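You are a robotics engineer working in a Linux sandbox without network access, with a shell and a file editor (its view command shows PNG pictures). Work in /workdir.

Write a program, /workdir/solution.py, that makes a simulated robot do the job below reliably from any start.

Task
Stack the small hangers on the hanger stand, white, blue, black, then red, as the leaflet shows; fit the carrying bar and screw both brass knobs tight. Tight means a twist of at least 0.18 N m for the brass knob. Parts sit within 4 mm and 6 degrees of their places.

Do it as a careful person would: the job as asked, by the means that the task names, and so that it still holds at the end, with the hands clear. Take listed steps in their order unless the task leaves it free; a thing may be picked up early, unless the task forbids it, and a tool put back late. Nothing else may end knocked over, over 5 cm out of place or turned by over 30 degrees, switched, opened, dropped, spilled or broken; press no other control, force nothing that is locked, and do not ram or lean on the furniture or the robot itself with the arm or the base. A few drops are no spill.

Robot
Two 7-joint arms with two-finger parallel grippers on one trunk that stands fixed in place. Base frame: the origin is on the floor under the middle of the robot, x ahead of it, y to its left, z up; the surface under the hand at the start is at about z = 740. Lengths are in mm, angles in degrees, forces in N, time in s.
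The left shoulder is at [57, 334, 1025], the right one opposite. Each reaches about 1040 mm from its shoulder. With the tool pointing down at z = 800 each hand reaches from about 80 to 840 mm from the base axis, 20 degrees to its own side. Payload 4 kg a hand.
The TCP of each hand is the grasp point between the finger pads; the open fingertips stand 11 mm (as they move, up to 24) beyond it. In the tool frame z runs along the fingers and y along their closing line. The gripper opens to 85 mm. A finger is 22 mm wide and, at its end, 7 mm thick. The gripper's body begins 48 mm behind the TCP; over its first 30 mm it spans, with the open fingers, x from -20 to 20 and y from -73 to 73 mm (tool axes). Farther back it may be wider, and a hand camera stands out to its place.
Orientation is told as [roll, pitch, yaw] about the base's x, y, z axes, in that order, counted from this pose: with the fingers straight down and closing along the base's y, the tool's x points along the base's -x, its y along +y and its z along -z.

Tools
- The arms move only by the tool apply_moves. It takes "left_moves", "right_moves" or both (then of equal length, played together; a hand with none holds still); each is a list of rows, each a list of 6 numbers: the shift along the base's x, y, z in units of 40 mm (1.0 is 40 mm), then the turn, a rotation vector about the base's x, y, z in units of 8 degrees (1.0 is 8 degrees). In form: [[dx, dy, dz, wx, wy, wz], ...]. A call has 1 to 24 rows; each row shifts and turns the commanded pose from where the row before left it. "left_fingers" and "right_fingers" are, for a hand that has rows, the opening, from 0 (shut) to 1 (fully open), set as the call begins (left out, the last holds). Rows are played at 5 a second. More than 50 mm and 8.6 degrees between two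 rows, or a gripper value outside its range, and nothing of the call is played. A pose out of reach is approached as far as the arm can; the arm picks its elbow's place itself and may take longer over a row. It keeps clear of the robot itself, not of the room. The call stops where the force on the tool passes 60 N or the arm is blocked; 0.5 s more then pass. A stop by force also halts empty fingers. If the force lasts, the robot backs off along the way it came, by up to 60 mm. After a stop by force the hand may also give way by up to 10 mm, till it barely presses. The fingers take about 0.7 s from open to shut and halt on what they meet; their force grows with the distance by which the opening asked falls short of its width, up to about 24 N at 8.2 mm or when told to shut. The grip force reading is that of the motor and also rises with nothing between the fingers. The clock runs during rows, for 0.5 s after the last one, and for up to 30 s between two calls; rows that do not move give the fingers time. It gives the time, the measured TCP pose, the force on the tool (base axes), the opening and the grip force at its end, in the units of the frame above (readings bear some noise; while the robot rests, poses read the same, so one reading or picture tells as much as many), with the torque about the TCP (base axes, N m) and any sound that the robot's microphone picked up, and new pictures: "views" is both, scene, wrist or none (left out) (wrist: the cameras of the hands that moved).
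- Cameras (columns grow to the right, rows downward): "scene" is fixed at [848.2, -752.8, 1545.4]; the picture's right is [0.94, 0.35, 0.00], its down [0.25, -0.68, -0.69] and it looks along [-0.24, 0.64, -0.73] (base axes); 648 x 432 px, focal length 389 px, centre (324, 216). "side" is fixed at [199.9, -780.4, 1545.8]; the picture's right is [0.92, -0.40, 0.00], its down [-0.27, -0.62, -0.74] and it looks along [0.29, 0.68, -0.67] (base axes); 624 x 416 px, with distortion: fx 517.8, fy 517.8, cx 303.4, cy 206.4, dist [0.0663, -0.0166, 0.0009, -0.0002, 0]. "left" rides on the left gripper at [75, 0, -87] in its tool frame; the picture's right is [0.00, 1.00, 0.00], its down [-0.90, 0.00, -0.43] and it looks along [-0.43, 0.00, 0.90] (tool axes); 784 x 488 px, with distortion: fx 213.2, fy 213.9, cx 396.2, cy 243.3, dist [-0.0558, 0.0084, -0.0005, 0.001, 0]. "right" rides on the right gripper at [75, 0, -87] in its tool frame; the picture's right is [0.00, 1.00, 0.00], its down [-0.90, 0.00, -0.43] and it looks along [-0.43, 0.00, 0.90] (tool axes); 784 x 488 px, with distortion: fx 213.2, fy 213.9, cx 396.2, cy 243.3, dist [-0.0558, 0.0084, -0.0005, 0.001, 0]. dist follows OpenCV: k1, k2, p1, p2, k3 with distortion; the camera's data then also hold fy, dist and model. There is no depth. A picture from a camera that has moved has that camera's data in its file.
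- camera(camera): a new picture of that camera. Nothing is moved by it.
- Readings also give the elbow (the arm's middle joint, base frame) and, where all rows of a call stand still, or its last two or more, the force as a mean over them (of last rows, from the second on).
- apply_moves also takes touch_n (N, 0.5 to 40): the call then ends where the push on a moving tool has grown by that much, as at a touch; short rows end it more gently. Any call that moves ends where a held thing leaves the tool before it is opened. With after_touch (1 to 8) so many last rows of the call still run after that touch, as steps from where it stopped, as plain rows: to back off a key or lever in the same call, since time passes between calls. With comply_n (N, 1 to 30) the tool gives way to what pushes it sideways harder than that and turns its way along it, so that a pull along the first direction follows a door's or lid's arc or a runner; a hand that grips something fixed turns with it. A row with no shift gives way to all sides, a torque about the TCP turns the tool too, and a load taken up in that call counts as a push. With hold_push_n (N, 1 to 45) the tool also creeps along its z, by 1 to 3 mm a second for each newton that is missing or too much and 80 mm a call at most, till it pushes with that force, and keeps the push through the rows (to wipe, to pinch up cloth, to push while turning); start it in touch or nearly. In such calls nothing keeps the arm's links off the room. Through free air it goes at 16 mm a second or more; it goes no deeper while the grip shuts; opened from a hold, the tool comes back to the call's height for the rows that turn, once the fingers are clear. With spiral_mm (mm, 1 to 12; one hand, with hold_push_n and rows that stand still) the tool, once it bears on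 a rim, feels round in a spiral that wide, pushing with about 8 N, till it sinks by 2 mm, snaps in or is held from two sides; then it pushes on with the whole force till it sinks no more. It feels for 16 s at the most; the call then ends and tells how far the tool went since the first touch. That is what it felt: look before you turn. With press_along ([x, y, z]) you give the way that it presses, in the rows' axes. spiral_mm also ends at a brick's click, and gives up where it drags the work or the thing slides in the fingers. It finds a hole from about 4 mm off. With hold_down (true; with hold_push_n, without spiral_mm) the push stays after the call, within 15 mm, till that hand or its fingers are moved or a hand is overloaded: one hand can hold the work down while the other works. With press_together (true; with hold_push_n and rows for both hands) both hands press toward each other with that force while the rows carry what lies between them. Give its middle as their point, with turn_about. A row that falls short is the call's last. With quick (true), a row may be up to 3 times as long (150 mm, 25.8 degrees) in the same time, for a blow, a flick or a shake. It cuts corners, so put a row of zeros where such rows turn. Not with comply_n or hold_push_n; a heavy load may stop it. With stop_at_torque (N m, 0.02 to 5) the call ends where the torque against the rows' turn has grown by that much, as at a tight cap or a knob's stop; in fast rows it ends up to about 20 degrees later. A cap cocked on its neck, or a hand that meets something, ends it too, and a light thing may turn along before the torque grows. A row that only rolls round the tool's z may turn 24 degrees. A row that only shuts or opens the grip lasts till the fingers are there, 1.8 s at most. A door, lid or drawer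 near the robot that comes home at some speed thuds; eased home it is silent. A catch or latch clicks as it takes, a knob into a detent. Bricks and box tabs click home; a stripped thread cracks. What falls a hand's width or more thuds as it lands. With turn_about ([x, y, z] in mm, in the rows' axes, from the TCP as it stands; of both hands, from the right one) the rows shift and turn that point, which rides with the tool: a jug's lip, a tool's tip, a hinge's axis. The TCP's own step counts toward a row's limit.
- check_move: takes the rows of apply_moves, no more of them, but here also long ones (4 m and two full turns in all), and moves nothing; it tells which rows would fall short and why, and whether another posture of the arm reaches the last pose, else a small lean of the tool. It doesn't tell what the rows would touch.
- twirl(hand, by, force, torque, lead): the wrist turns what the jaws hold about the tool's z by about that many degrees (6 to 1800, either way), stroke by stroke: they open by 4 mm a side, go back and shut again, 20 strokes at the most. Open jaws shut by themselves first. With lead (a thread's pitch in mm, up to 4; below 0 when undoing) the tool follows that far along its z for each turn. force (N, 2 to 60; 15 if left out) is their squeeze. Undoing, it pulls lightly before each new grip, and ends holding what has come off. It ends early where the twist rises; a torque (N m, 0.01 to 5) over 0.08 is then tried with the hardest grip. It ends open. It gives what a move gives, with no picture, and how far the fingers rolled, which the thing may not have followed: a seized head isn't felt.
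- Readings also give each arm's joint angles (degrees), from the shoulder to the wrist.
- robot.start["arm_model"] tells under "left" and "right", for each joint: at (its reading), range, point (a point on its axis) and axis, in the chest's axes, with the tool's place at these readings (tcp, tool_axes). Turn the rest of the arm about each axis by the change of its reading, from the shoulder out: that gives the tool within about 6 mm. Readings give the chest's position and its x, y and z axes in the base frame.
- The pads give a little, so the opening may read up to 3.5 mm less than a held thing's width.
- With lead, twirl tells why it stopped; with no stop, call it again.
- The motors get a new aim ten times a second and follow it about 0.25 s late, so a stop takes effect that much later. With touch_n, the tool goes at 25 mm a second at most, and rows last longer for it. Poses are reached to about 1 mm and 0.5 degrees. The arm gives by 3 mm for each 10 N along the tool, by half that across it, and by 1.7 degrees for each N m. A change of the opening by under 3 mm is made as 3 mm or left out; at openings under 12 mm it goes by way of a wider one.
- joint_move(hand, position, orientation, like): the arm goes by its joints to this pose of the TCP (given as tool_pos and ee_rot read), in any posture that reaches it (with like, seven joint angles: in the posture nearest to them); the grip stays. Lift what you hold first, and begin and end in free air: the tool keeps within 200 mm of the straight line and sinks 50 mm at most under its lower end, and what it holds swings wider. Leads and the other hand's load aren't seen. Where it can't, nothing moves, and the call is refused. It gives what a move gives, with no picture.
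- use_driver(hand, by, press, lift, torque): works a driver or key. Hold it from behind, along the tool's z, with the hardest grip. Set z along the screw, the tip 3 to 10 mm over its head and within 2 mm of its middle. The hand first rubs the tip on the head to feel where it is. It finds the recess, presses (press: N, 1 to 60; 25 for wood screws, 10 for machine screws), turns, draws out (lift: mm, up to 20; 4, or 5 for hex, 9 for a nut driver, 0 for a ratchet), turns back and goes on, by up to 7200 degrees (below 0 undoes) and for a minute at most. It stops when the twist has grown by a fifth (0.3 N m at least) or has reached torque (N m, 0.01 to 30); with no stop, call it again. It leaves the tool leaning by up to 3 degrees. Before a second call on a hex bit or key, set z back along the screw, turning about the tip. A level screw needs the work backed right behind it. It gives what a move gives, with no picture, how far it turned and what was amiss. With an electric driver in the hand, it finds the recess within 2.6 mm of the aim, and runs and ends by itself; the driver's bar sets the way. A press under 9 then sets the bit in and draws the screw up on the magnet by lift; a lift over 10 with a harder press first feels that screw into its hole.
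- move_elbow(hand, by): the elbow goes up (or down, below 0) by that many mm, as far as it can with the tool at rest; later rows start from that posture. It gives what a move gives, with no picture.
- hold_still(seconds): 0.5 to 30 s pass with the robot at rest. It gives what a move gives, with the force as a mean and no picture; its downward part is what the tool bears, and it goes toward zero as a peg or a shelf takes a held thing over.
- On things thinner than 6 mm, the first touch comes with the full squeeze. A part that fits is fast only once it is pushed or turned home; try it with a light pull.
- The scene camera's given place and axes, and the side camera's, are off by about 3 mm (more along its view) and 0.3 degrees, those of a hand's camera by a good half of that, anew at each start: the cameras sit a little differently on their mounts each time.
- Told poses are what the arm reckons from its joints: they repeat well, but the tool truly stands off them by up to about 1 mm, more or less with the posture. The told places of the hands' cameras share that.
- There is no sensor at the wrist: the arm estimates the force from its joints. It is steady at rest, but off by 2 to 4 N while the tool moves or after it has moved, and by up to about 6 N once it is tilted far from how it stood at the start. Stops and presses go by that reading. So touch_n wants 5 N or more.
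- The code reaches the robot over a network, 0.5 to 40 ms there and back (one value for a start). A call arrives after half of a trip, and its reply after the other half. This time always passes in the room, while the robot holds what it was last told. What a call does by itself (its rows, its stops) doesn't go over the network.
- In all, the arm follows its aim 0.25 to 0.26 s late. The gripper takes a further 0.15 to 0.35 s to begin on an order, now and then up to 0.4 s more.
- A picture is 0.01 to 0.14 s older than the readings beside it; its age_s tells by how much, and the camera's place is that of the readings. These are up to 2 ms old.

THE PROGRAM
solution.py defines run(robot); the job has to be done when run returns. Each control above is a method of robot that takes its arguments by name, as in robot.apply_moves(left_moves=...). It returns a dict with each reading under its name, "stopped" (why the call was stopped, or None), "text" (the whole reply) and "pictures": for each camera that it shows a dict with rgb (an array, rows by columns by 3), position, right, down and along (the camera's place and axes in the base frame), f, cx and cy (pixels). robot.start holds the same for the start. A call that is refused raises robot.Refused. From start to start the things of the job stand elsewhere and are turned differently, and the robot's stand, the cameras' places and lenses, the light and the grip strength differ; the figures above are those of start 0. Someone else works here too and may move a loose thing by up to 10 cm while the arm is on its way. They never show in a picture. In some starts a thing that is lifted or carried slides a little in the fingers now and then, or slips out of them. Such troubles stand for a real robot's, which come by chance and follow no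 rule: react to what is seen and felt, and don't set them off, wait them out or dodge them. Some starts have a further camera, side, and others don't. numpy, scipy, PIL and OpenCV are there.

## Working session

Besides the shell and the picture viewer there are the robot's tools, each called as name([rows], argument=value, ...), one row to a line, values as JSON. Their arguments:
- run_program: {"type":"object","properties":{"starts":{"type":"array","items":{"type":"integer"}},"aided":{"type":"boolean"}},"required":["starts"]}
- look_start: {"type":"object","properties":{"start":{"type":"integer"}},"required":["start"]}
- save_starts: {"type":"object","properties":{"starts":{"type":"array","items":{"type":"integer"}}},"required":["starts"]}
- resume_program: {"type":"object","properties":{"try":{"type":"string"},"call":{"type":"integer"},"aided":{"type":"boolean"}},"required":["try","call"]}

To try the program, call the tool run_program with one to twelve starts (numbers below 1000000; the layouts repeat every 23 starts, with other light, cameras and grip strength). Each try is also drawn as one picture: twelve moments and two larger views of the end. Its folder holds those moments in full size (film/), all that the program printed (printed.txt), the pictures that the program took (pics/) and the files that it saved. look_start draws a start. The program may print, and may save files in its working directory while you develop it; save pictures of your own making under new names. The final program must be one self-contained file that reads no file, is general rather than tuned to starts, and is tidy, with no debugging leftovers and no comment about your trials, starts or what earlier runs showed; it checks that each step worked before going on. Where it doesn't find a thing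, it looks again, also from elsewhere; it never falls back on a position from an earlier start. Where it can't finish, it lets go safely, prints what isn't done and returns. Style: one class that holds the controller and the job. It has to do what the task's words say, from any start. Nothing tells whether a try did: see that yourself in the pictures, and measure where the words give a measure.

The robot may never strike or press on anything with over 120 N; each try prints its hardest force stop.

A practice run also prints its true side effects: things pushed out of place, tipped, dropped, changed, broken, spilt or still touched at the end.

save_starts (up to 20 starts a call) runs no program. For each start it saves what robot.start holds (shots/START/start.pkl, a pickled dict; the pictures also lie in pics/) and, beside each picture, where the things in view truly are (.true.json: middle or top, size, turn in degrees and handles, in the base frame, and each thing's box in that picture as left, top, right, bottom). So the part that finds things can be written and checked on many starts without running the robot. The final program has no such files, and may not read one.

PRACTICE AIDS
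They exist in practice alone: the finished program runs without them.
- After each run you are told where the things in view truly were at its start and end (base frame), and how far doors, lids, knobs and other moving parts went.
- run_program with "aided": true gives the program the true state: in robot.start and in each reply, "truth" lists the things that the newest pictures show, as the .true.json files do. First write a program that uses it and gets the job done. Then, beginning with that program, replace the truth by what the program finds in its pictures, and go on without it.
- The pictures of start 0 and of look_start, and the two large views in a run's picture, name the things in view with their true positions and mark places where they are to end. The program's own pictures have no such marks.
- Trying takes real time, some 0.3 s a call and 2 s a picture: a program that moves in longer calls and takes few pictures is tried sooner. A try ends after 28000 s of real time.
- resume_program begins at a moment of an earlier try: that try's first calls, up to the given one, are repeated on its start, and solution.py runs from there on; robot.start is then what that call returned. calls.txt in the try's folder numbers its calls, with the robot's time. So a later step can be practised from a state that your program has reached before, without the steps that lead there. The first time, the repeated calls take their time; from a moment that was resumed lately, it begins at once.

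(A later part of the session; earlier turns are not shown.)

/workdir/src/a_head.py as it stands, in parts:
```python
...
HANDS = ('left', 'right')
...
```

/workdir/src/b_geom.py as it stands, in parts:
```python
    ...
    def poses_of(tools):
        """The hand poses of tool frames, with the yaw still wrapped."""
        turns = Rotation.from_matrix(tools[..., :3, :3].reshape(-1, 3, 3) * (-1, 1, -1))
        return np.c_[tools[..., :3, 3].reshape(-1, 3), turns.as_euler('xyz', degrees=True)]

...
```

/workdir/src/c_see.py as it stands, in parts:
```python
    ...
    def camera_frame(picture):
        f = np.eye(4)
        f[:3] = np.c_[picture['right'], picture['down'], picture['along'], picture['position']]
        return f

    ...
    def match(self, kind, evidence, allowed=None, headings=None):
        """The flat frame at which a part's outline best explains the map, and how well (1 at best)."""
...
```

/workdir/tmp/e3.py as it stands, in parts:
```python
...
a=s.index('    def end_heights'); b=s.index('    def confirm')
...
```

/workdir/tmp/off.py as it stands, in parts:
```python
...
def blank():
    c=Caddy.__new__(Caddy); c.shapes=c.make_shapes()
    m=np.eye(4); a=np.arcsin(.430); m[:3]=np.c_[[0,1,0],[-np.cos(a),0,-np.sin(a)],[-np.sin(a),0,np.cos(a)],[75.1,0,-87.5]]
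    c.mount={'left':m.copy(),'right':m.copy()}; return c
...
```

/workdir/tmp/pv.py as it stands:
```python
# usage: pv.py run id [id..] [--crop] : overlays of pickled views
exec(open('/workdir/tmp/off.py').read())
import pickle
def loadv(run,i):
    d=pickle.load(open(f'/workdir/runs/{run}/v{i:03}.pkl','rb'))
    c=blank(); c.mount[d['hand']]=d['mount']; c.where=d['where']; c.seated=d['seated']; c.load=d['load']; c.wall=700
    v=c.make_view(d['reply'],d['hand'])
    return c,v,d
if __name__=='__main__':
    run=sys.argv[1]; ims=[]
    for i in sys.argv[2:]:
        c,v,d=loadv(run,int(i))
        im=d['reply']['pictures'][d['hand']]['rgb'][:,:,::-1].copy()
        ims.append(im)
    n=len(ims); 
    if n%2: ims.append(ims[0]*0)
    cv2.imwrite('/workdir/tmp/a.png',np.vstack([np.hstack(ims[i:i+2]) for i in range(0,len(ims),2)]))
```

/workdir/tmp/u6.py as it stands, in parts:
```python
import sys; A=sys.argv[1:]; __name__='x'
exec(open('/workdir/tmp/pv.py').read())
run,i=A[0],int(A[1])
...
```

run_program(starts=[58,59,60,61,62,63,64,65,66,67,68,69])

```text
start 58: the program ran to its end; ended at 844 s after 281 calls; force stops 0; side effects: none; picture: runs/042_start58/film.png
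truly, at the start (base frame, mm): hanger stand middle [693.0, 30.0, 800.0], turned 88.0 degrees; small hanger middle [482.0, -228.0, 745.0], turned -6.0 degrees; small hanger middle [747.0, 355.0, 745.0], turned -90.0 degrees; small hanger middle [433.0, 393.0, 745.0], turned 89.0 degrees; small hanger middle [774.0, -304.0, 745.0], turned -73.0 degrees; carrying bar middle [813.0, 26.0, 746.0], turned -91.0 degrees; brass knob middle [563.0, 70.0, 751.0], turned 82.0 degrees; brass knob middle [556.0, -23.0, 751.0], turned 72.0 degrees
truly, at the end (base frame, mm): hanger stand middle [688.0, 28.0, 800.0], turned 83.0 degrees; small hanger middle [657.0, 34.0, 765.0], turned 83.0 degrees; small hanger middle [657.0, 33.0, 775.0], turned 83.0 degrees; small hanger middle [656.0, 32.0, 785.0], turned 84.0 degrees; small hanger middle [657.0, 31.0, 795.0], turned 83.0 degrees; carrying bar middle [717.0, 26.0, 841.0], turned -97.0 degrees; brass knob middle [731.0, 146.0, 859.0], turned 143.0 degrees; brass knob middle [702.0, -96.0, 859.0], turned 24.0 degrees; drying rod middle [544.0, -658.0, 763.0], turned -90.0 degrees
All parts are seated and both knobs are tight.

start 59: the program ran to its end; ended at 786 s after 261 calls; force stops 0; side effects: none; picture: runs/042_start59/film.png
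truly, at the start (base frame, mm): hanger stand middle [611.0, 101.0, 800.0], turned -94.0 degrees; small hanger middle [454.0, -302.0, 745.0], turned 161.0 degrees; small hanger middle [746.0, 429.0, 745.0], turned -83.0 degrees; small hanger middle [463.0, 493.0, 745.0], turned 62.0 degrees; small hanger middle [734.0, -269.0, 745.0], turned -84.0 degrees; carrying bar middle [798.0, 93.0, 746.0], turned -99.0 degrees; brass knob middle [451.0, 22.0, 751.0], turned 175.0 degrees; brass knob middle [409.0, 206.0, 751.0], turned 34.0 degrees
truly, at the end (base frame, mm): hanger stand middle [610.0, 101.0, 800.0], turned -94.0 degrees; small hanger middle [644.0, 98.0, 765.0], turned -94.0 degrees; small hanger middle [643.0, 98.0, 775.0], turned -94.0 degrees; small hanger middle [643.0, 98.0, 785.0], turned -94.0 degrees; small hanger middle [642.0, 97.0, 795.0], turned -94.0 degrees; carrying bar middle [582.0, 104.0, 841.0], turned 86.0 degrees; brass knob middle [573.0, -19.0, 859.0], turned -47.0 degrees; brass knob middle [591.0, 224.0, 859.0], turned -115.0 degrees; drying rod middle [544.0, -608.0, 763.0], turned -90.0 degrees; drying rod middle [578.0, -608.0, 763.0], turned -90.0 degrees
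All parts are seated and both knobs are tight.

start 60: the program ran to its end; ended at 758 s after 244 calls; force stops 0; side effects: none; picture: runs/042_start60/film.png
truly, at the start (base frame, mm): hanger stand middle [604.0, 85.0, 800.0], turned -96.0 degrees; small hanger middle [467.0, -252.0, 745.0], turned 9.0 degrees; small hanger middle [730.0, 429.0, 745.0], turned -100.0 degrees; small hanger middle [435.0, 444.0, 745.0], turned 81.0 degrees; small hanger middle [737.0, -241.0, 745.0], turned -89.0 degrees; carrying bar middle [769.0, 105.0, 746.0], turned -88.0 degrees; brass knob middle [497.0, 89.0, 751.0], turned -115.0 degrees; brass knob middle [399.0, 88.0, 751.0], turned -141.0 degrees
truly, at the end (base frame, mm): hanger stand middle [604.0, 85.0, 800.0], turned -97.0 degrees; small hanger middle [637.0, 82.0, 765.0], turned -97.0 degrees; small hanger middle [637.0, 82.0, 775.0], turned -96.0 degrees; small hanger middle [637.0, 80.0, 785.0], turned -96.0 degrees; small hanger middle [638.0, 81.0, 795.0], turned -97.0 degrees; carrying bar middle [576.0, 87.0, 841.0], turned -97.0 degrees; brass knob middle [590.0, 209.0, 859.0], turned 90.0 degrees; brass knob middle [562.0, -33.0, 859.0], turned -26.0 degrees; drying rod middle [544.0, -608.0, 763.0], turned -90.0 degrees; drying rod middle [578.0, -608.0, 763.0], turned -90.0 degrees
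All parts are seated and both knobs are tight.

start 61: the program ran to its end; ended at 1045 s after 389 calls; force stops 0; side effects: none; picture: runs/042_start61/film.png
truly, at the start (base frame, mm): hanger stand middle [577.0, 36.0, 800.0], turned 5.0 degrees; small hanger middle [530.0, -371.0, 745.0], turned 173.0 degrees; small hanger middle [794.0, 342.0, 745.0], turned -87.0 degrees; small hanger middle [530.0, 321.0, 745.0], turned -11.0 degrees; small hanger middle [794.0, -354.0, 745.0], turned -100.0 degrees; carrying bar middle [842.0, 16.0, 746.0], turned -69.0 degrees; brass knob middle [461.0, -101.0, 751.0], turned -112.0 degrees; brass knob middle [625.0, -176.0, 751.0], turned 85.0 degrees
truly, at the end (base frame, mm): hanger stand middle [555.0, 40.0, 800.0], turned 7.0 degrees; small hanger middle [552.0, 73.0, 765.0], turned 7.0 degrees; small hanger middle [551.0, 73.0, 775.0], turned 7.0 degrees; small hanger middle [551.0, 73.0, 785.0], turned 7.0 degrees; small hanger middle [551.0, 73.0, 795.0], turned 7.0 degrees; carrying bar middle [558.0, 12.0, 841.0], turned 7.0 degrees; brass knob middle [679.0, 27.0, 859.0], turned -42.0 degrees; brass knob middle [437.0, -3.0, 859.0], turned 93.0 degrees
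At 149 s: the left arm stopped: stopped in row 7 (left hand): the held thing left the tool; the commanded pose is now the measured one.
At 320 s: the right arm stopped: stopped in row 7 (right hand): the held thing left the tool; the commanded pose is now the measured one.
All parts are seated and both knobs are tight.

start 62: the program ran to its end; ended at 762 s after 247 calls; force stops 0; side effects: none; picture: runs/042_start62/film.png
truly, at the start (base frame, mm): hanger stand middle [610.0, -66.0, 800.0], turned -84.0 degrees; small hanger middle [544.0, -447.0, 745.0], turned -86.0 degrees; small hanger middle [736.0, 275.0, 745.0], turned -88.0 degrees; small hanger middle [437.0, 362.0, 745.0], turned -38.0 degrees; small hanger middle [753.0, -418.0, 745.0], turned -91.0 degrees; carrying bar middle [758.0, -68.0, 746.0], turned -93.0 degrees; brass knob middle [534.0, 141.0, 751.0], turned -27.0 degrees; brass knob middle [473.0, -38.0, 751.0], turned 66.0 degrees
truly, at the end (base frame, mm): hanger stand middle [610.0, -66.0, 800.0], turned -84.0 degrees; small hanger middle [642.0, -62.0, 765.0], turned -84.0 degrees; small hanger middle [643.0, -63.0, 775.0], turned -84.0 degrees; small hanger middle [640.0, -62.0, 785.0], turned -84.0 degrees; small hanger middle [640.0, -62.0, 795.0], turned -84.0 degrees; carrying bar middle [581.0, -68.0, 841.0], turned 96.0 degrees; brass knob middle [569.0, 52.0, 859.0], turned 89.0 degrees; brass knob middle [594.0, -191.0, 859.0], turned 91.0 degrees
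All parts are seated and both knobs are tight.

start 63: the program ran to its end; ended at 1674 s after 802 calls; force stops 0; side effects: none; picture: runs/042_start63/film.png
truly, at the start (base frame, mm): hanger stand middle [690.0, -4.0, 800.0], turned -94.0 degrees; small hanger middle [579.0, -319.0, 745.0], turned -88.0 degrees; small hanger middle [778.0, 313.0, 745.0], turned -98.0 degrees; small hanger middle [426.0, 332.0, 745.0], turned 7.0 degrees; small hanger middle [801.0, -365.0, 745.0], turned -72.0 degrees; carrying bar middle [857.0, -14.0, 746.0], turned -87.0 degrees; brass knob middle [569.0, 21.0, 751.0], turned -39.0 degrees; brass knob middle [368.0, -162.0, 751.0], turned 38.0 degrees
truly, at the end (base frame, mm): hanger stand middle [652.0, -133.0, 800.0], turned -98.0 degrees; small hanger middle [685.0, -137.0, 765.0], turned -98.0 degrees; small hanger middle [682.0, -138.0, 775.0], turned -98.0 degrees; small hanger middle [682.0, -139.0, 785.0], turned -98.0 degrees; small hanger middle [682.0, -137.0, 795.0], turned -98.0 degrees; carrying bar middle [624.0, -129.0, 841.0], turned -98.0 degrees; brass knob middle [641.0, -8.0, 859.0], turned -67.0 degrees; brass knob middle [608.0, -250.0, 859.0], turned -177.0 degrees
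At 98 s: the left arm stopped: stopped in row 7 (left hand): the held thing left the tool; the commanded pose is now the measured one.
At 170 s: the left arm stopped: stopped in row 7 (left hand): the held thing left the tool; the commanded pose is now the measured one.
At 433 s: there is no clear way for the left hand.
At 598 s: the right arm stopped: stopped in row 8 (right hand): the held thing left the tool; the commanded pose is now the measured one.
At 831 s: the left arm stopped: stopped in row 7 (left hand): the held thing left the tool; the commanded pose is now the measured one.
At 996 s: the left arm stopped: stopped in row 6 (left hand): the held thing left the tool; the commanded pose is now the measured one.
All parts are seated and both knobs are tight.

start 64: the program ran to its end; ended at 789 s after 259 calls; force stops 0; side effects: none; picture: runs/042_start64/film.png
truly, at the start (base frame, mm): hanger stand middle [660.0, -54.0, 800.0], turned -91.0 degrees; small hanger middle [400.0, -339.0, 745.0], turned 159.0 degrees; small hanger middle [765.0, 269.0, 745.0], turned -105.0 degrees; small hanger middle [492.0, 290.0, 745.0], turned 67.0 degrees; small hanger middle [659.0, -397.0, 745.0], turned -91.0 degrees; carrying bar middle [784.0, -80.0, 746.0], turned -88.0 degrees; brass knob middle [570.0, -30.0, 751.0], turned 0.0 degrees; brass knob middle [529.0, -91.0, 751.0], turned -16.0 degrees
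truly, at the end (base frame, mm): hanger stand middle [659.0, -54.0, 800.0], turned -91.0 degrees; small hanger middle [693.0, -55.0, 765.0], turned -91.0 degrees; small hanger middle [692.0, -54.0, 775.0], turned -91.0 degrees; small hanger middle [692.0, -54.0, 785.0], turned -91.0 degrees; small hanger middle [692.0, -55.0, 795.0], turned -91.0 degrees; carrying bar middle [632.0, -54.0, 841.0], turned -91.0 degrees; brass knob middle [634.0, 68.0, 859.0], turned 146.0 degrees; brass knob middle [629.0, -176.0, 859.0], turned 136.0 degrees
All parts are seated and both knobs are tight.

start 65: the program ran to its end; ended at 894 s after 314 calls; force stops 0; side effects: none; picture: runs/042_start65/film.png
truly, at the start (base frame, mm): hanger stand middle [514.0, 9.0, 800.0], turned 165.0 degrees; small hanger middle [415.0, -324.0, 745.0], turned -108.0 degrees; small hanger middle [784.0, 391.0, 745.0], turned -103.0 degrees; small hanger middle [427.0, 302.0, 745.0], turned 126.0 degrees; small hanger middle [749.0, -355.0, 745.0], turned -86.0 degrees; carrying bar middle [739.0, 1.0, 746.0], turned -79.0 degrees; brass knob middle [532.0, -125.0, 751.0], turned 90.0 degrees; brass knob middle [602.0, -287.0, 751.0], turned 83.0 degrees
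truly, at the end (base frame, mm): hanger stand middle [514.0, 9.0, 800.0], turned 165.0 degrees; small hanger middle [506.0, -21.0, 765.0], turned 165.0 degrees; small hanger middle [506.0, -23.0, 775.0], turned 165.0 degrees; small hanger middle [505.0, -23.0, 785.0], turned 165.0 degrees; small hanger middle [505.0, -24.0, 795.0], turned 165.0 degrees; carrying bar middle [523.0, 36.0, 841.0], turned 165.0 degrees; brass knob middle [404.0, 68.0, 859.0], turned 130.0 degrees; brass knob middle [639.0, 4.0, 859.0], turned 145.0 degrees
At 59 s: the right arm stopped: stopped in row 7 (right hand): the held thing left the tool; the commanded pose is now the measured one.
All parts are seated and both knobs are tight.

start 66: the program ran to its end; ended at 927 s after 341 calls; force stops 0; side effects: none; picture: runs/042_start66/film.png
truly, at the start (base frame, mm): hanger stand middle [619.0, 48.0, 800.0], turned -90.0 degrees; small hanger middle [423.0, -174.0, 745.0], turned 80.0 degrees; small hanger middle [731.0, 355.0, 745.0], turned -87.0 degrees; small hanger middle [382.0, 345.0, 745.0], turned 83.0 degrees; small hanger middle [659.0, -347.0, 745.0], turned -107.0 degrees; carrying bar middle [759.0, -8.0, 746.0], turned -76.0 degrees; brass knob middle [497.0, 28.0, 751.0], turned 128.0 degrees; brass knob middle [491.0, 122.0, 751.0], turned 173.0 degrees
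truly, at the end (base frame, mm): hanger stand middle [618.0, 48.0, 800.0], turned -89.0 degrees; small hanger middle [651.0, 48.0, 765.0], turned -89.0 degrees; small hanger middle [652.0, 49.0, 775.0], turned -90.0 degrees; small hanger middle [651.0, 48.0, 785.0], turned -90.0 degrees; small hanger middle [651.0, 49.0, 795.0], turned -90.0 degrees; carrying bar middle [591.0, 48.0, 841.0], turned -89.0 degrees; brass knob middle [592.0, -74.0, 859.0], turned -91.0 degrees; brass knob middle [589.0, 170.0, 859.0], turned 7.0 degrees; drying rod middle [544.0, -658.0, 763.0], turned -90.0 degrees
At 144 s: the left arm stopped: stopped in row 7 (left hand): the held thing left the tool; the commanded pose is now the measured one.
All parts are seated and both knobs are tight.

start 67: the program ran to its end; ended at 844 s after 257 calls; force stops 0; side effects: none; picture: runs/042_start67/film.png
truly, at the start (base frame, mm): hanger stand middle [688.0, -23.0, 800.0], turned -93.0 degrees; small hanger middle [500.0, -350.0, 745.0], turned 137.0 degrees; small hanger middle [794.0, 310.0, 745.0], turned -90.0 degrees; small hanger middle [533.0, 305.0, 745.0], turned -43.0 degrees; small hanger middle [768.0, -336.0, 745.0], turned -85.0 degrees; carrying bar middle [813.0, 0.0, 746.0], turned -101.0 degrees; brass knob middle [577.0, 84.0, 751.0], turned -113.0 degrees; brass knob middle [561.0, -54.0, 751.0], turned -175.0 degrees
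truly, at the end (base frame, mm): hanger stand middle [688.0, -23.0, 800.0], turned -93.0 degrees; small hanger middle [721.0, -25.0, 765.0], turned -93.0 degrees; small hanger middle [722.0, -24.0, 775.0], turned -94.0 degrees; small hanger middle [720.0, -25.0, 785.0], turned -94.0 degrees; small hanger middle [721.0, -26.0, 795.0], turned -93.0 degrees; carrying bar middle [660.0, -21.0, 841.0], turned -93.0 degrees; brass knob middle [667.0, 101.0, 859.0], turned -158.0 degrees; brass knob middle [653.0, -143.0, 859.0], turned -24.0 degrees
All parts are seated and both knobs are tight.

start 68: the program ran to its end; ended at 764 s after 240 calls; force stops 0; side effects: none; picture: runs/042_start68/film.png
truly, at the start (base frame, mm): hanger stand middle [551.0, -28.0, 800.0], turned -173.0 degrees; small hanger middle [462.0, -201.0, 745.0], turned 1.0 degrees; small hanger middle [750.0, 358.0, 745.0], turned -89.0 degrees; small hanger middle [473.0, 375.0, 745.0], turned 9.0 degrees; small hanger middle [774.0, -278.0, 745.0], turned -86.0 degrees; carrying bar middle [784.0, 29.0, 746.0], turned -104.0 degrees; brass knob middle [492.0, 89.0, 751.0], turned -83.0 degrees; brass knob middle [545.0, 84.0, 751.0], turned -142.0 degrees
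truly, at the end (base frame, mm): hanger stand middle [551.0, -27.0, 800.0], turned -173.0 degrees; small hanger middle [556.0, -60.0, 765.0], turned -173.0 degrees; small hanger middle [554.0, -61.0, 775.0], turned -173.0 degrees; small hanger middle [555.0, -59.0, 785.0], turned -173.0 degrees; small hanger middle [555.0, -59.0, 795.0], turned -173.0 degrees; carrying bar middle [548.0, 0.0, 841.0], turned -173.0 degrees; brass knob middle [668.0, 16.0, 859.0], turned -129.0 degrees; brass knob middle [426.0, -15.0, 859.0], turned 173.0 degrees; drying rod middle [544.0, -658.0, 763.0], turned -90.0 degrees
All parts are seated and both knobs are tight.

start 69: the program ran to its end; ended at 1400 s after 304 calls; force stops 0; side effects: none; picture: runs/042_start69/film.png
truly, at the start (base frame, mm): hanger stand middle [556.0, 94.0, 800.0], turned -168.0 degrees; small hanger middle [435.0, -263.0, 745.0], turned -65.0 degrees; small hanger middle [751.0, 359.0, 745.0], turned -90.0 degrees; small hanger middle [522.0, 364.0, 745.0], turned -87.0 degrees; small hanger middle [696.0, -328.0, 745.0], turned -97.0 degrees; carrying bar middle [790.0, -24.0, 746.0], turned -90.0 degrees; brass knob middle [362.0, 210.0, 751.0], turned -121.0 degrees; brass knob middle [512.0, -52.0, 751.0], turned 39.0 degrees
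truly, at the end (base frame, mm): hanger stand middle [556.0, 96.0, 800.0], turned -169.0 degrees; small hanger middle [562.0, 64.0, 765.0], turned -169.0 degrees; small hanger middle [563.0, 63.0, 775.0], turned -169.0 degrees; small hanger middle [561.0, 64.0, 785.0], turned -169.0 degrees; small hanger middle [561.0, 64.0, 795.0], turned -169.0 degrees; carrying bar middle [552.0, 123.0, 841.0], turned -169.0 degrees; brass knob middle [670.0, 147.0, 859.0], turned -123.0 degrees; brass knob middle [431.0, 100.0, 859.0], turned 157.0 degrees; drying rod middle [544.0, -658.0, 763.0], turned -90.0 degrees
All parts are seated and both knobs are tight.
```

```bash
cd /workdir; grep -n twirl runs/042_start69/calls.txt; echo; grep -n twirl runs/042_start68/calls.txt; ls runs/042_start69; cat runs/042_start69/printed.txt; awk 'NR>1 && $2-p>12 {print p, $0} {p=$2}' runs/042_start69/calls.txt
```

```text
191:191 350.9 s twirl
193:193 412.4 s twirl
195:195 474.3 s twirl
197:197 551.0 s twirl
199:199 615.7 s twirl
201:201 646.1 s twirl
203:203 667.2 s twirl
205:205 688.0 s twirl
207:207 717.0 s twirl
209:209 747.2 s twirl
211:211 776.8 s twirl
213:213 806.4 s twirl
215:215 821.3 s twirl
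260:260 936.9 s twirl
262:262 998.2 s twirl
264:264 1059.3 s twirl
266:266 1102.7 s twirl
268:268 1115.1 s twirl
270:270 1137.2 s twirl
272:272 1159.6 s twirl
274:274 1182.6 s twirl
276:276 1203.4 s twirl
278:278 1225.5 s twirl
280:280 1248.5 s twirl
282:282 1269.3 s twirl
284:284 1290.4 s twirl
286:286 1311.2 s twirl
288:288 1342.5 s twirl
290:290 1364.0 s twirl
292:292 1384.9 s twirl

185:185 348.8 s twirl
187:187 410.6 s twirl
189:189 471.7 s twirl
191:191 484.8 s twirl
193:193 499.3 s twirl
221:221 591.9 s twirl
223:223 653.3 s twirl
225:225 714.5 s twirl
227:227 738.2 s twirl
229:229 751.5 s twirl
calls.txt
film
film.png
pics
printed.txt
solution.py
All parts are seated and both knobs are tight.
300.2 191 350.9 s twirl
351.8 193 412.4 s twirl
413.3 195 474.3 s twirl
475.2 197 551.0 s twirl
551.9 199 615.7 s twirl
616.6 201 646.1 s twirl
647.0 203 667.2 s twirl
668.1 205 688.0 s twirl
688.9 207 717.0 s twirl
717.9 209 747.2 s twirl
748.1 211 776.8 s twirl
777.7 213 806.4 s twirl
807.3 215 821.3 s twirl
885.6 260 936.9 s twirl
937.8 262 998.2 s twirl
999.1 264 1059.3 s twirl
1060.2 266 1102.7 s twirl
1116.0 270 1137.2 s twirl
1138.1 272 1159.6 s twirl
1160.5 274 1182.6 s twirl
1183.5 276 1203.4 s twirl
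1204.3 278 1225.5 s twirl
1226.4 280 1248.5 s twirl
1249.5 282 1269.3 s twirl
1270.3 284 1290.4 s twirl
1291.4 286 1311.2 s twirl
1312.2 288 1342.5 s twirl
1343.4 290 1364.0 s twirl
1364.9 292 1384.9 s twirl
```

View /workdir/runs/042_start63/film.png

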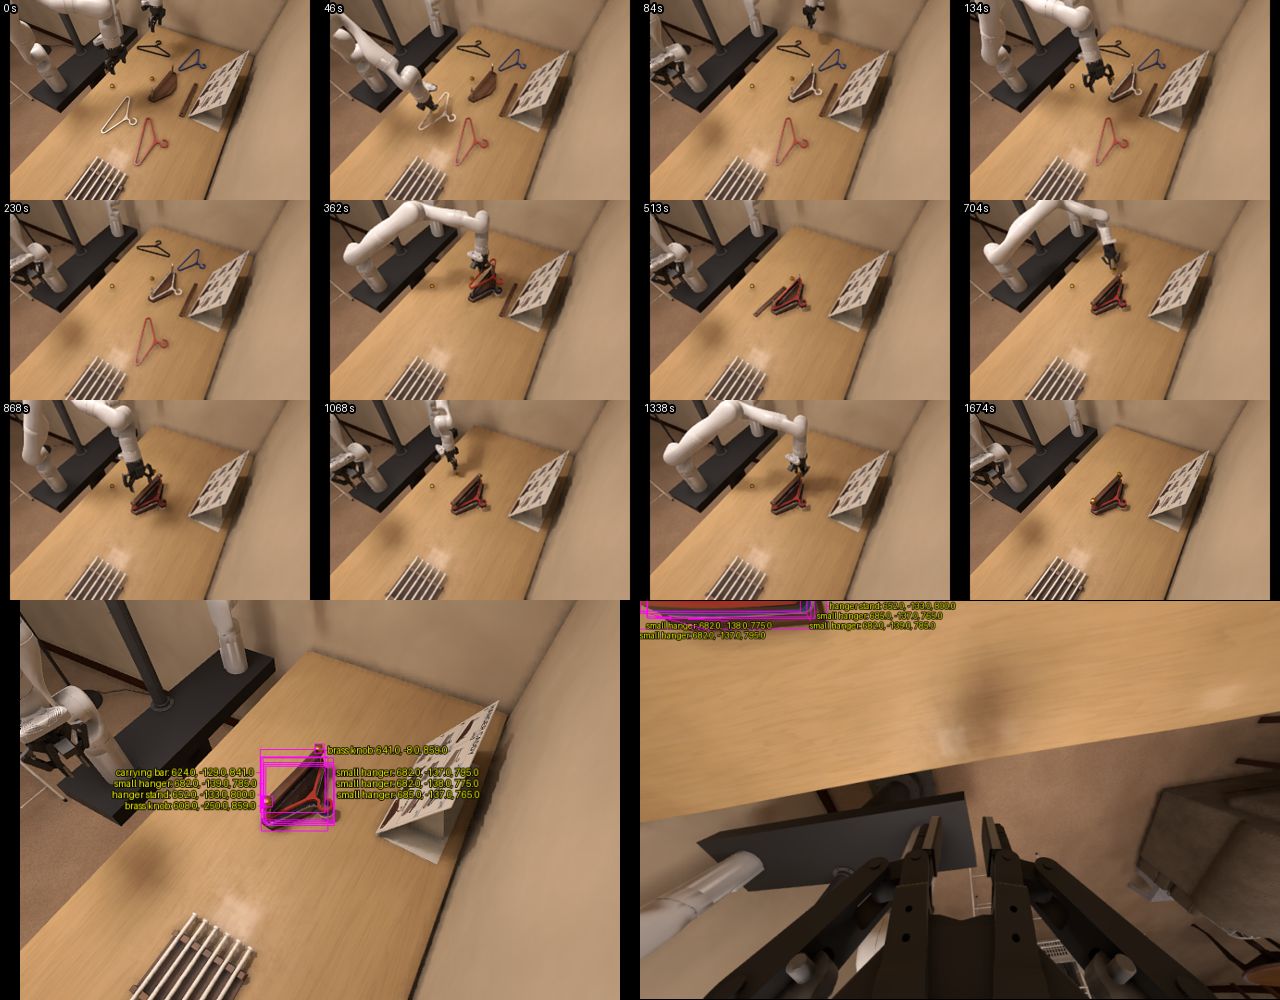

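```bash
cd /workdir && cat > tmp/u10.py <<'EOF'
import sys; A=sys.argv[1:]; sys.argv=sys.argv[:1]; __name__='x'
exec(open('/workdir/tmp/pv.py').read())
import json,re,os
run=A[0]; t0,t1=float(A[1]),float(A[2])
T={int(l.split()[0]):float(l.split()[1]) for l in open(f'/workdir/runs/{run}/calls.txt') if re.match(r'\d+ ',l)}
ims=[]; c=blank()
for f in sorted(glob.glob(f'/workdir/runs/{run}/pics/*.png'),key=lambda f:int(os.path.basename(f).split('_')[0])):
    n,h=os.path.basename(f)[:-4].split('_'); 
    if h not in HANDS: continue
    p=json.load(open(f[:-4]+'.json')); t=p.get('time',p.get('t'))
    if not t0<=int(n)<=t1: continue
    tool=c.camera_frame(p)@np.linalg.inv(c.mount[h]); print(n,h,t,c.poses_of(tool)[0].round(0))
    im=cv2.resize(cv2.imread(f),(392,244)); cv2.putText(im,f'{n} {h}',(5,18),0,.6,(0,255,255),2); ims.append(im)
while len(ims)%4: ims.append(ims[0]*0)
cv2.imwrite('/workdir/tmp/a.png',np.vstack([np.hstack(ims[i:i+4]) for i in range(0,min(len(ims),20),4)]))
EOF
awk '$2>360 && $2<440' runs/042_start63/calls.txt | awk '{printf "%s:%s%s ", $1,$2, ($4=="apply_moves"?"":"*")}'; echo; cat runs/042_start63/pics/$(ls runs/042_start63/pics | grep json | sed -n 30p); python3 tmp/u10.py 042_start63 185 270
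```

```text
220:362.2 221:363.1 222:366.4 223:367.1 224:371.4 225:373.6 226:374.7 227:375.4 228:376.4* 229:378.7 230:381.1 231:381.2* 232:383.7 233:385.8 234:388.0 235:388.7 236:390.4 237:391.3 238:393.0 239:398.3 240:399.8 241:401.3 242:402.6 243:403.3 244:405.8* 245:408.1 246:410.4 247:412.5 248:414.6 249:416.7 250:418.0* 251:420.3 252:422.4 253:423.1 254:424.5 255:425.4 256:427.5 257:429.6 258:432.3 259:433.0 260:437.1 261:437.4* 262:439.7 
{"position": [658.6, 105.9, 922.9], "right": [0.9969, -0.0787, -0.0084], "down": [-0.0657, -0.8817, 0.4673], "along": [-0.0442, -0.4653, -0.8841], "f": 213.2, "cx": 396.2, "cy": 243.3, "fy": 213.9, "dist": [-0.0558, 0.0084, -0.0005, 0.001, 0], "model": "radial", "age_s": 0.089}187 left None [556. -27. 962.  -0.  -2. -95.]
191 left None [651.  27. 897.  -0.  -2. -95.]
195 left None [652.  28. 839.  -0.  -2. -94.]
200 left None [652.  27. 855.  -0.  -2. -94.]
210 right None [434. 257. 811.   0.   0.   7.]
216 right None [434. 258. 810.  -0.  -0.   7.]
222 right None [559.   7. 964.   0.  -0. -94.]
225 right None [647.  -1. 897.   0.  -0. -94.]
229 right None [649.   1. 840.   0.  -1. -94.]
234 right None [649.   1. 856.   0.  -1. -94.]
240 right None [ 729. -388.  810.    0.    0.  108.]
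247 right None [ 731. -388.  809.    0.   -0.  107.]
253 right None [559.   7. 963.   1.  -1.  85.]
256 right None [650.  -1. 898.   0.  -1.  85.]
261 right None [649.  -1. 840.   0.  -1.  86.]
265 right None [650.  -2. 860.   0.  -1.  86.]
```

View /workdir/tmp/a.png

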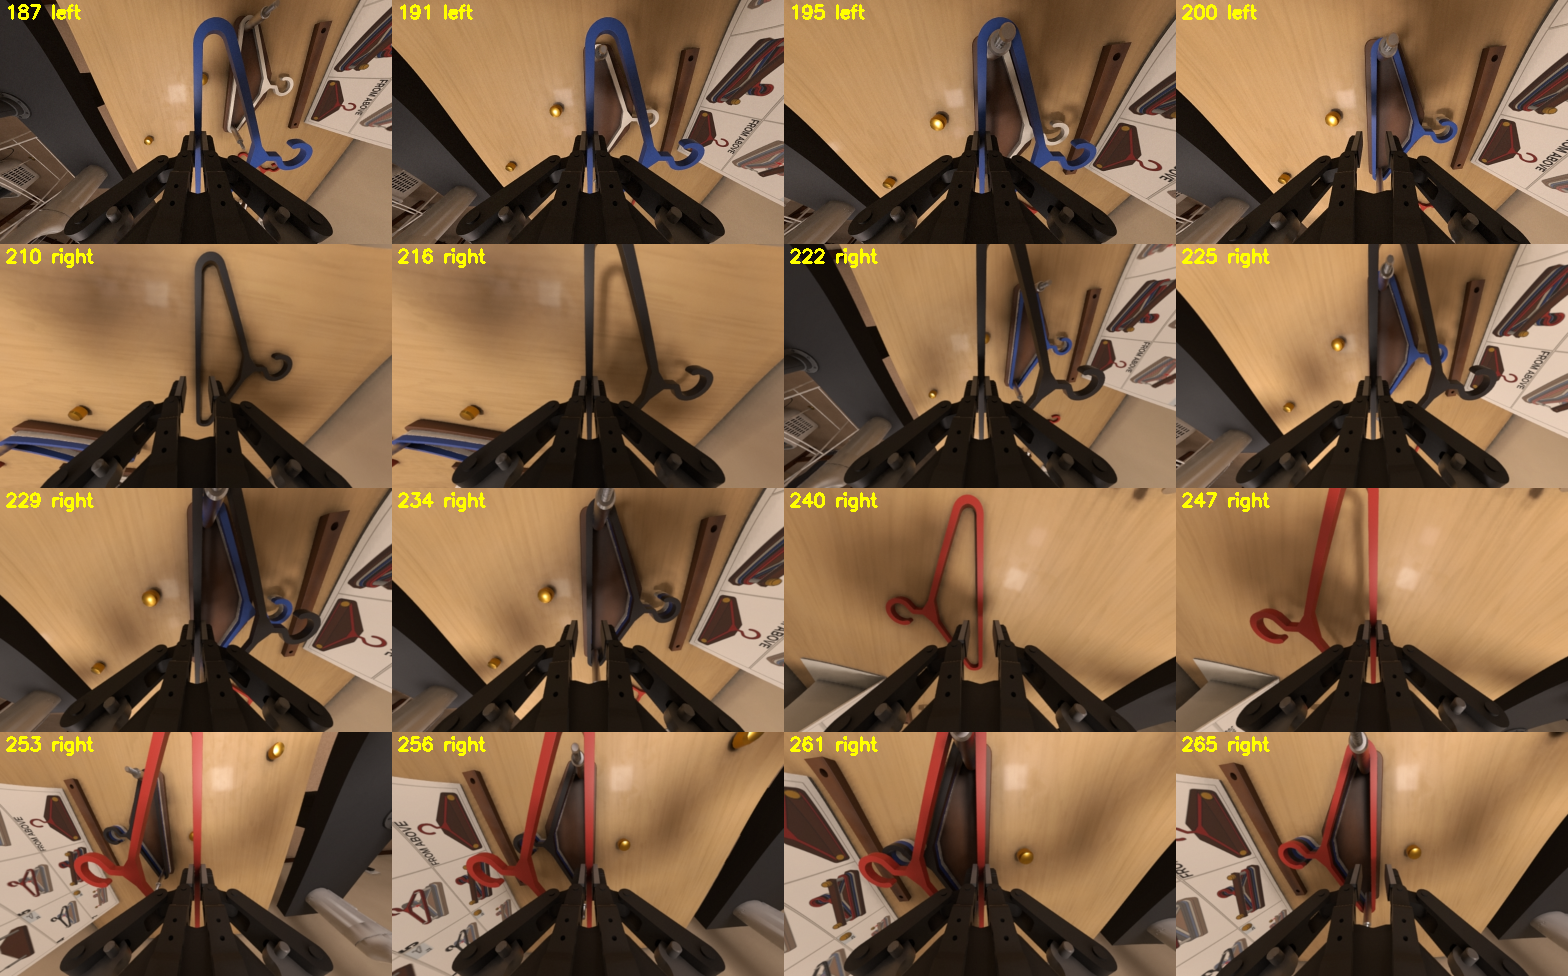

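```bash
cd /workdir && python3 tmp/u10.py 042_start63 264 375
```

```text
265 right None [650.  -2. 860.   0.  -1.  86.]
274 left None [851.  35. 823.  -0. -40. -60.]
282 left None [773. 146. 825.  -1. -40. -60.]
293 left None [772.  98. 816.  -5.  20.  80.]
300 left None [803. 154. 773.  -6.  20.  80.]
306 left None [ 538. -192.  878.   -6.   20.   80.]
312 left None [ 541. -184.  814.   -7.   37.   75.]
325 left None [ 470.  240. 1040.   -0.    0.   30.]
328 left None [ 671.  239. 1010.    0.  -20.   30.]
339 right None [ 470. -241. 1040.   -0.   -0.  -30.]
342 right None [ 669. -240. 1010.   -0.  -20.  -30.]
352 right None [ 530. -253.  813.   -0.  -20.   80.]
358 right None [ 530. -265.  812.   -0.  -20.   79.]
361 right None [ 528. -171.  966.   -0.  -20.   82.]
364 right None [ 618. -183.  900.   -0.  -24.   82.]
369 right None [ 617. -185.  881.   -0.  -27.   83.]
371 right None [ 618. -184.  863.   -0.  -27.   83.]
374 right None [ 618. -184.  908.   -0.  -27.   83.]
```

View /workdir/tmp/a.png

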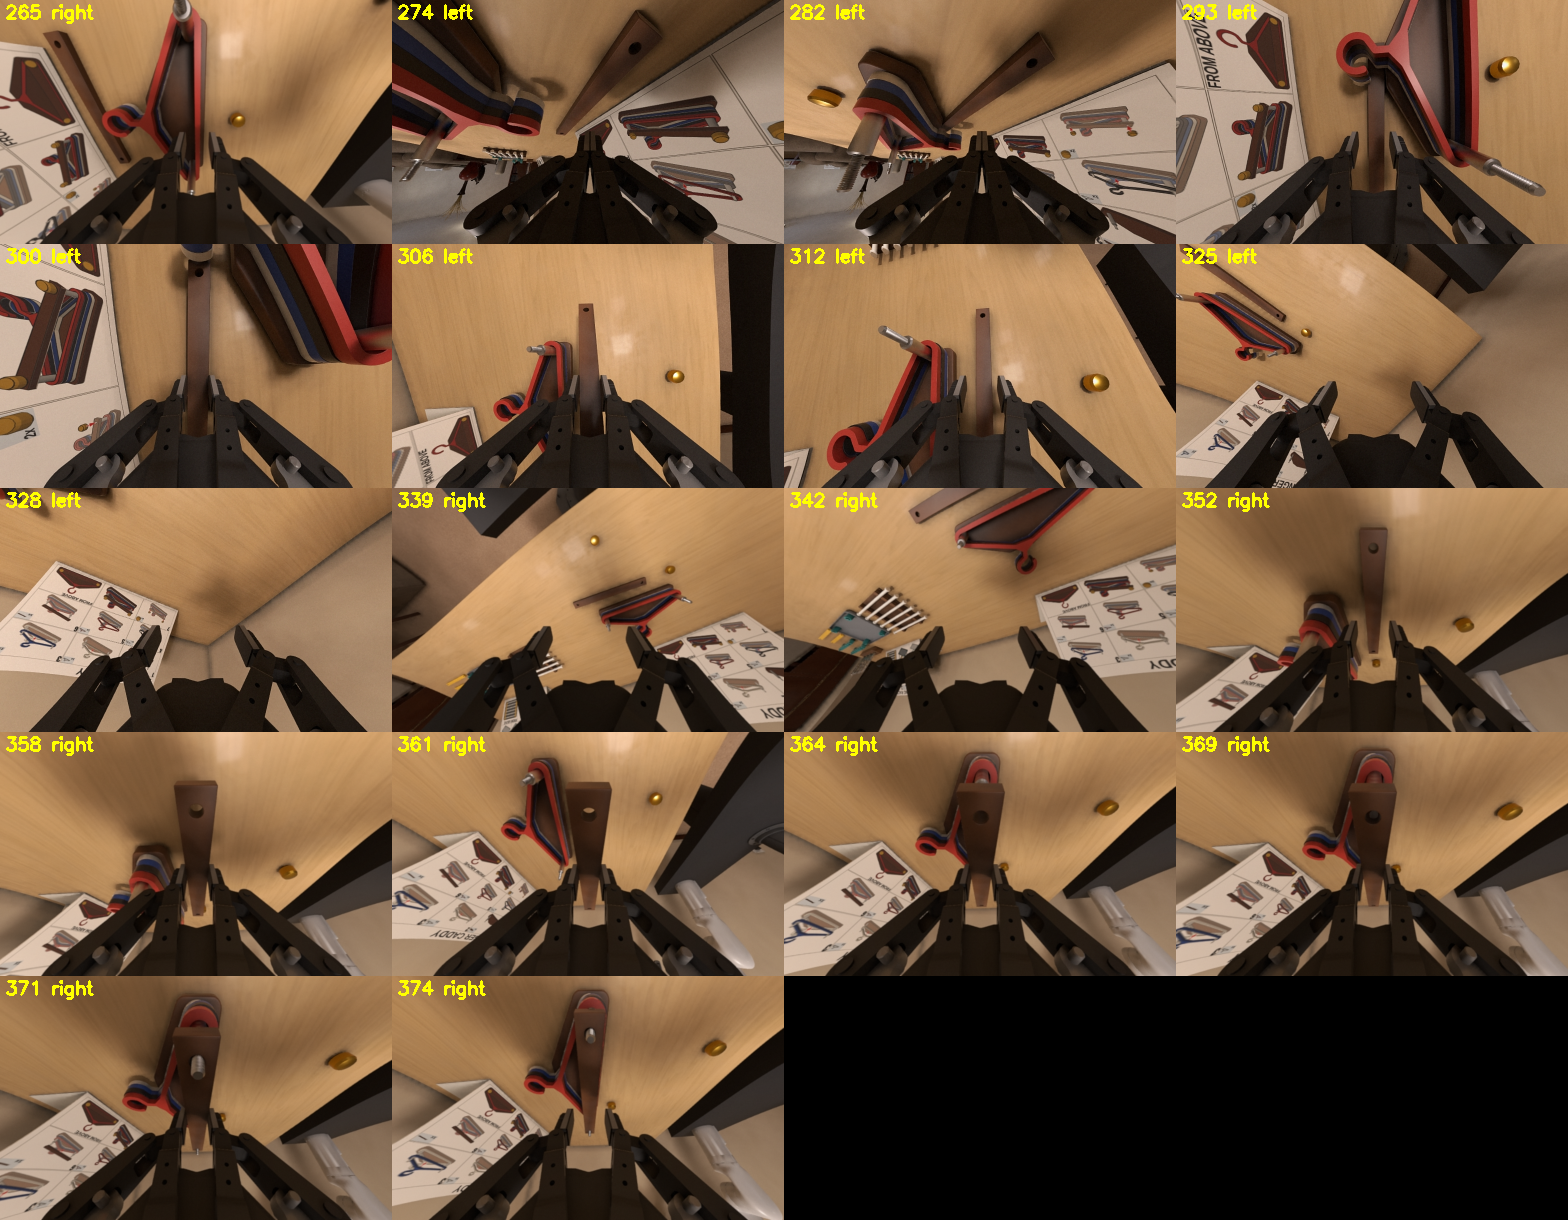

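```bash
cd /workdir && cat > solution.py <<'EOF'
def run(robot):
    print(robot.start['text'][:1500])
    print(robot.check_move(left_moves=[[0,0,.25,0,0,0]]*5)['text'])
    r=robot.apply_moves(left_moves=[[0,0,.25,0,0,0]]*4+[[0]*6]*2,views='both')
    print(r['text'][:700])
EOF
```

```text
(no output)
```

resume_program(try="042_start63", call=258, aided=true)

```text
start 63: the program ran to its end; ended at 434 s after 2 calls; force stops 0; side effects: caddy bar is still touched; picture: runs/043_start63/film.png
truly, at the start (base frame, mm): hanger stand middle [690.0, -4.0, 800.0], turned -94.0 degrees; small hanger middle [579.0, -319.0, 745.0], turned -88.0 degrees; small hanger middle [778.0, 313.0, 745.0], turned -98.0 degrees; small hanger middle [426.0, 332.0, 745.0], turned 7.0 degrees; small hanger middle [801.0, -365.0, 745.0], turned -72.0 degrees; carrying bar middle [857.0, -14.0, 746.0], turned -87.0 degrees; brass knob middle [569.0, 21.0, 751.0], turned -39.0 degrees; brass knob middle [368.0, -162.0, 751.0], turned 38.0 degrees
truly, at the end (base frame, mm): hanger stand middle [690.0, -4.0, 800.0], turned -94.0 degrees; small hanger middle [722.0, -6.0, 770.0], turned -95.0 degrees; small hanger middle [722.0, -6.0, 780.0], turned -95.0 degrees; small hanger middle [721.0, -7.0, 790.0], turned -95.0 degrees; small hanger middle [721.0, -5.0, 800.0], turned -94.0 degrees; carrying bar middle [802.0, 142.0, 784.0], turned -97.0 degrees; brass knob middle [569.0, 21.0, 751.0], turned -39.0 degrees; brass knob middle [368.0, -162.0, 751.0], turned 38.0 degrees; leaflet middle [1004.0, 70.0, 873.0], turned -92.0 degrees
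time: 432.3
left_tool_pos: [802.5, 154.5, 772.8]
left_ee_rot: [-5.6, 20.2, 80.2]
left_force: [1.5, -1.9, 2.1]
left_ft_torque: [0.09, 0.11, -0.05]
left_finger_gap: 26.4
left_grip_force: 31.8
left_joint angles: [4.8, 86.3, -12.1, 2.5, -8.5, 87.1, 93.7]
left_elbow: [479.0, 300.1, 1052.9]
left hand out of reach, approached as far as the arm can: row 9 (row 9: joint 4 at its end (1 is at the shoulder); short by 10.0 mm and 0.0 degrees)
right_tool_pos: [289.7, -480.2, 1080.0]
right_ee_rot: [-0.1, 0.2, 169.7]
right_force: [-1.2, 0.5, 1.5]
right_ft_torque: [-0.01, -0.15, -0.02]
right_finger_gap: 30.8
right_grip_force: 0.1
right_joint angles: [3.3, -6.9, 32.6, 105.7, 3.6, 80.0, 18.1]
right_elbow: [13.1, -338.9, 1442.8]
left joints allow a turn about the tool's z of: [80.0, -270.0]
chest position: [-0.1, -0.1, 1024.8]
chest axes: [[1.0, 0.0, 0.0], [0.0, 1.0, 0.0], [0.0, 0.0, 1.0]]
every row is in reach
time: 434.1
left_tool_pos: [801.2, 154.8, 812.4]
left_ee_rot: [-5.9, 20.2, 80.2]
left_force: [1.5, -1.7, 0.1]
left_mean force: [1.43, -2.13, -0.05]
left_ft_torque: [0.17, 0.2, -0.17]
left_finger_gap: 26.0
left_grip_force: 32.3
left_joint angles: [4.8, 82.9, -10.4, 3.1, -10.2, 89.4, 92.8]
left_elbow: [476.0, 301.0, 1077.9]
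right_tool_pos: [289.7, -480.2, 1079.9]
right_ee_rot: [-0.1, 0.2, 169.7]
right_force: [-1.3, 0.5, 1.5]
right_mean force: [-1.17, 0.49, 1.56]
right_ft_torque: [-0.01, -0.17, -0.01]
right_finger_gap: 30.8
right_grip_force: 0.1
right_joint angles: [3.3, -6.9, 32.6, 105.7, 3.6, 80.0, 18.1]
right_elbow: [13.1, -338.9, 1442.8]
left joints allow a turn about the tool's z of: [80.0
```

```bash
cd /workdir && cp solution_042.py solution.py
```

```text
(no output)
```

```bash
cd /workdir && cat tmp/pl.sh; ls tmp/pl*.py; cat tmp/pl.py 2>/dev/null | head -90
```

```text
#!/bin/bash
cd /workdir; (python3 tmp/plan.py 0 1 2 3 4 5 6 7 8 9 10 11 > tmp/o1.txt 2>&1 &  python3 tmp/plan.py 12 13 14 15 16 17 18 19 20 21 22 > tmp/o2.txt 2>&1; wait); cat tmp/o1.txt tmp/o2.txt | sed -E 's/ +/ /g' | awk -F'|' '{s=$1; sub(/ w.*/,"",s); o=""; for(i=1;i<=NF;i++) if ($i ~ /bar|FAIL|PUT|Err/) o=o "|" $i; print s o}' | cut -c1-230
tmp/plan.py
```

```bash
cd /workdir && cat tmp/plan.py; cat tmp/truth.py; time tmp/pl.sh
```

```text
# planning-only simulation on true layouts
exec(open('/workdir/tmp/off.py').read())
import pickle,os
class R: Refused=KeyError
class Sim(Caddy):
    def slide(s,name,hand,pose,shift):
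        s.o.append(f'SLIDE {name} {hand[0]} {pose.round()} by {shift[:2].round()}'); s.note(name,s.frame(*shift)@s.where[name])
    def pick(s,name,hand,grip,twin):
        g=s.poses_of(s.grips[s.kind(name)][0][grip]@s.frame(z=TIP))[0]
        s.o.append(f'{name[:3]} {s.lc:.1f} {hand[0]} {g[0]:.0f},{g[1]:.0f} r{g[3]:.0f} p{g[4]:.0f} y{g[5]:.0f}'); s.load=(name,None); del s.where[name]; return True
    def choose(s,*a):
        r=super().choose(*a); s.lc=r[0]; return r
    def put_down(s,hand,goal): s.o.append(f'PUT {goal[:2,3]}'); s.note(s.load[0],goal); s.load=None
    def mount_flat(s,hand,seat): s.where[s.load[0]]=s.where['stand']@seat; s.seated[s.load[0]]=seat; s.load=None
    mount_knob=mount_flat
for s in map(int,sys.argv[1:]):
    r=R(); r.start=L(f'shots/{s}/start.pkl'); c=Sim(r); t0=time.time(); c.o=[]
    fn=f'tmp/room{s}.pkl'
    if not os.path.exists(fn):
        Rs=cal(c,s); V=[c.make_view(x,h) for x in Rs[1:] for h in HANDS]; c.find_room(V)
        pickle.dump((c.mount,{k:v for k,v in V[0].items() if k in('f','fy','cx','cy','dist','free')},c.wall,c.where),open(fn,'wb'))
    c.mount,lens,c.wall,c.where=pickle.load(open(fn,'rb'))
    for h in HANDS:
        c.lens[h]=lens
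    c.where.update(true_frames(truth(s)))
    try:
        for n in HANGERS+('bar',)+KNOBS: c.install(n)
    except RuntimeError as e: c.o.append('FAIL '+str(e))
    print(s,'w%.0f'%c.wall,' | '.join(c.o),f'{time.time()-t0:.0f}s',flush=True)
import json,glob
def truth(s):
    T={}
    for f in glob.glob(f'/workdir/shots/{s}/pics/*.true.json'):
        for t in json.load(open(f))['things']:
            T[(t['name'],tuple(t['centre']))]=t
    return list(T.values())
if __name__=='__main__':
    for s in range(23):
        T=truth(s)
        T.sort(key=lambda t:t['name'])
        print(s,' | '.join(f"{t['name'].split()[-1][:3]} {t['centre'][0]:.0f},{t['centre'][1]:.0f},{t['yaw']:.0f}" for t in T))
        print('    ',sorted(set((t['name'],tuple(t['size']),tuple(t['foot_top_z']),t['tilt']) for t in T)))
0| bar 2.4 r 0,0 r11 p20 y4 | PUT [420. 0.] 
1| bar 1.3 l 0,0 r-5 p20 y-2 
2| bar 1.1 l -25,0 r5 p-10 y-1 
3| PUT [460. 0.] | bar 2.6 l 0,0 r-11 p20 y-4 
4| bar 3.5 r -35,0 r-11 p-28 y5 
5| bar 1.8 r -45,0 r5 p20 y2 
6| SLIDE bar l [818. 162. 779. 0. -30. -60.] by [ 0. 90.] | bar 2.8 l 0,0 r-11 p20 y-4 
7| PUT [460. 0.] | SLIDE bar l [861. 119. 779. -0. -30. -45.] by [-112. 160.] | bar 0.6 l 0,0 r0 p20 y0 
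8| bar 3.9 l -45,0 r10 p-10 y-2 
9| bar 0.8 l 0,0 r0 p20 y0 | PUT [460. 0.] 
10| bar 3.5 r -55,0 r-6 p-28 y3 | PUT [460. -40.] 
11| bar 2.3 r -55,0 r-6 p-28 y3 
12| PUT [460. 0.] | SLIDE bar r [ 810. -67. 779. 0. -30. -300.] by [-52. -74.] | bar 2.6 r -55,0 r0 p-28 y0 
13| bar 3.1 l -25,0 r10 p-10 y-2 
14| bar 0.9 l 0,0 r-5 p20 y-2 
15| bar 2.3 l -45,0 r6 p-28 y-3 
16| bar 1.1 r -35,0 r-5 p-10 y1 
17| SLIDE bar l [851. 38. 778. 0. -40. -60.] by [-86. 123.] | bar 0.9 l 0,0 r-5 p20 y-2 | PUT [460. 0.] 
18| bar 2.3 r -25,0 r-10 p-10 y2 | PUT [460. 0.] 
19| bar 1.2 l -35,0 r5 p-10 y-1 
20| bar 1.6 l -25,0 r-5 p20 y-2 
21| SLIDE bar r [ 794. -91. 779. 0. -30. -300.] by [ -0. -150.] | bar 1.5 r 0,0 r6 p28 y3 
22| bar 1.8 r 0,0 r6 p28 y3 
real	0m9.999s
user	0m18.270s
sys	0m0.227s
```

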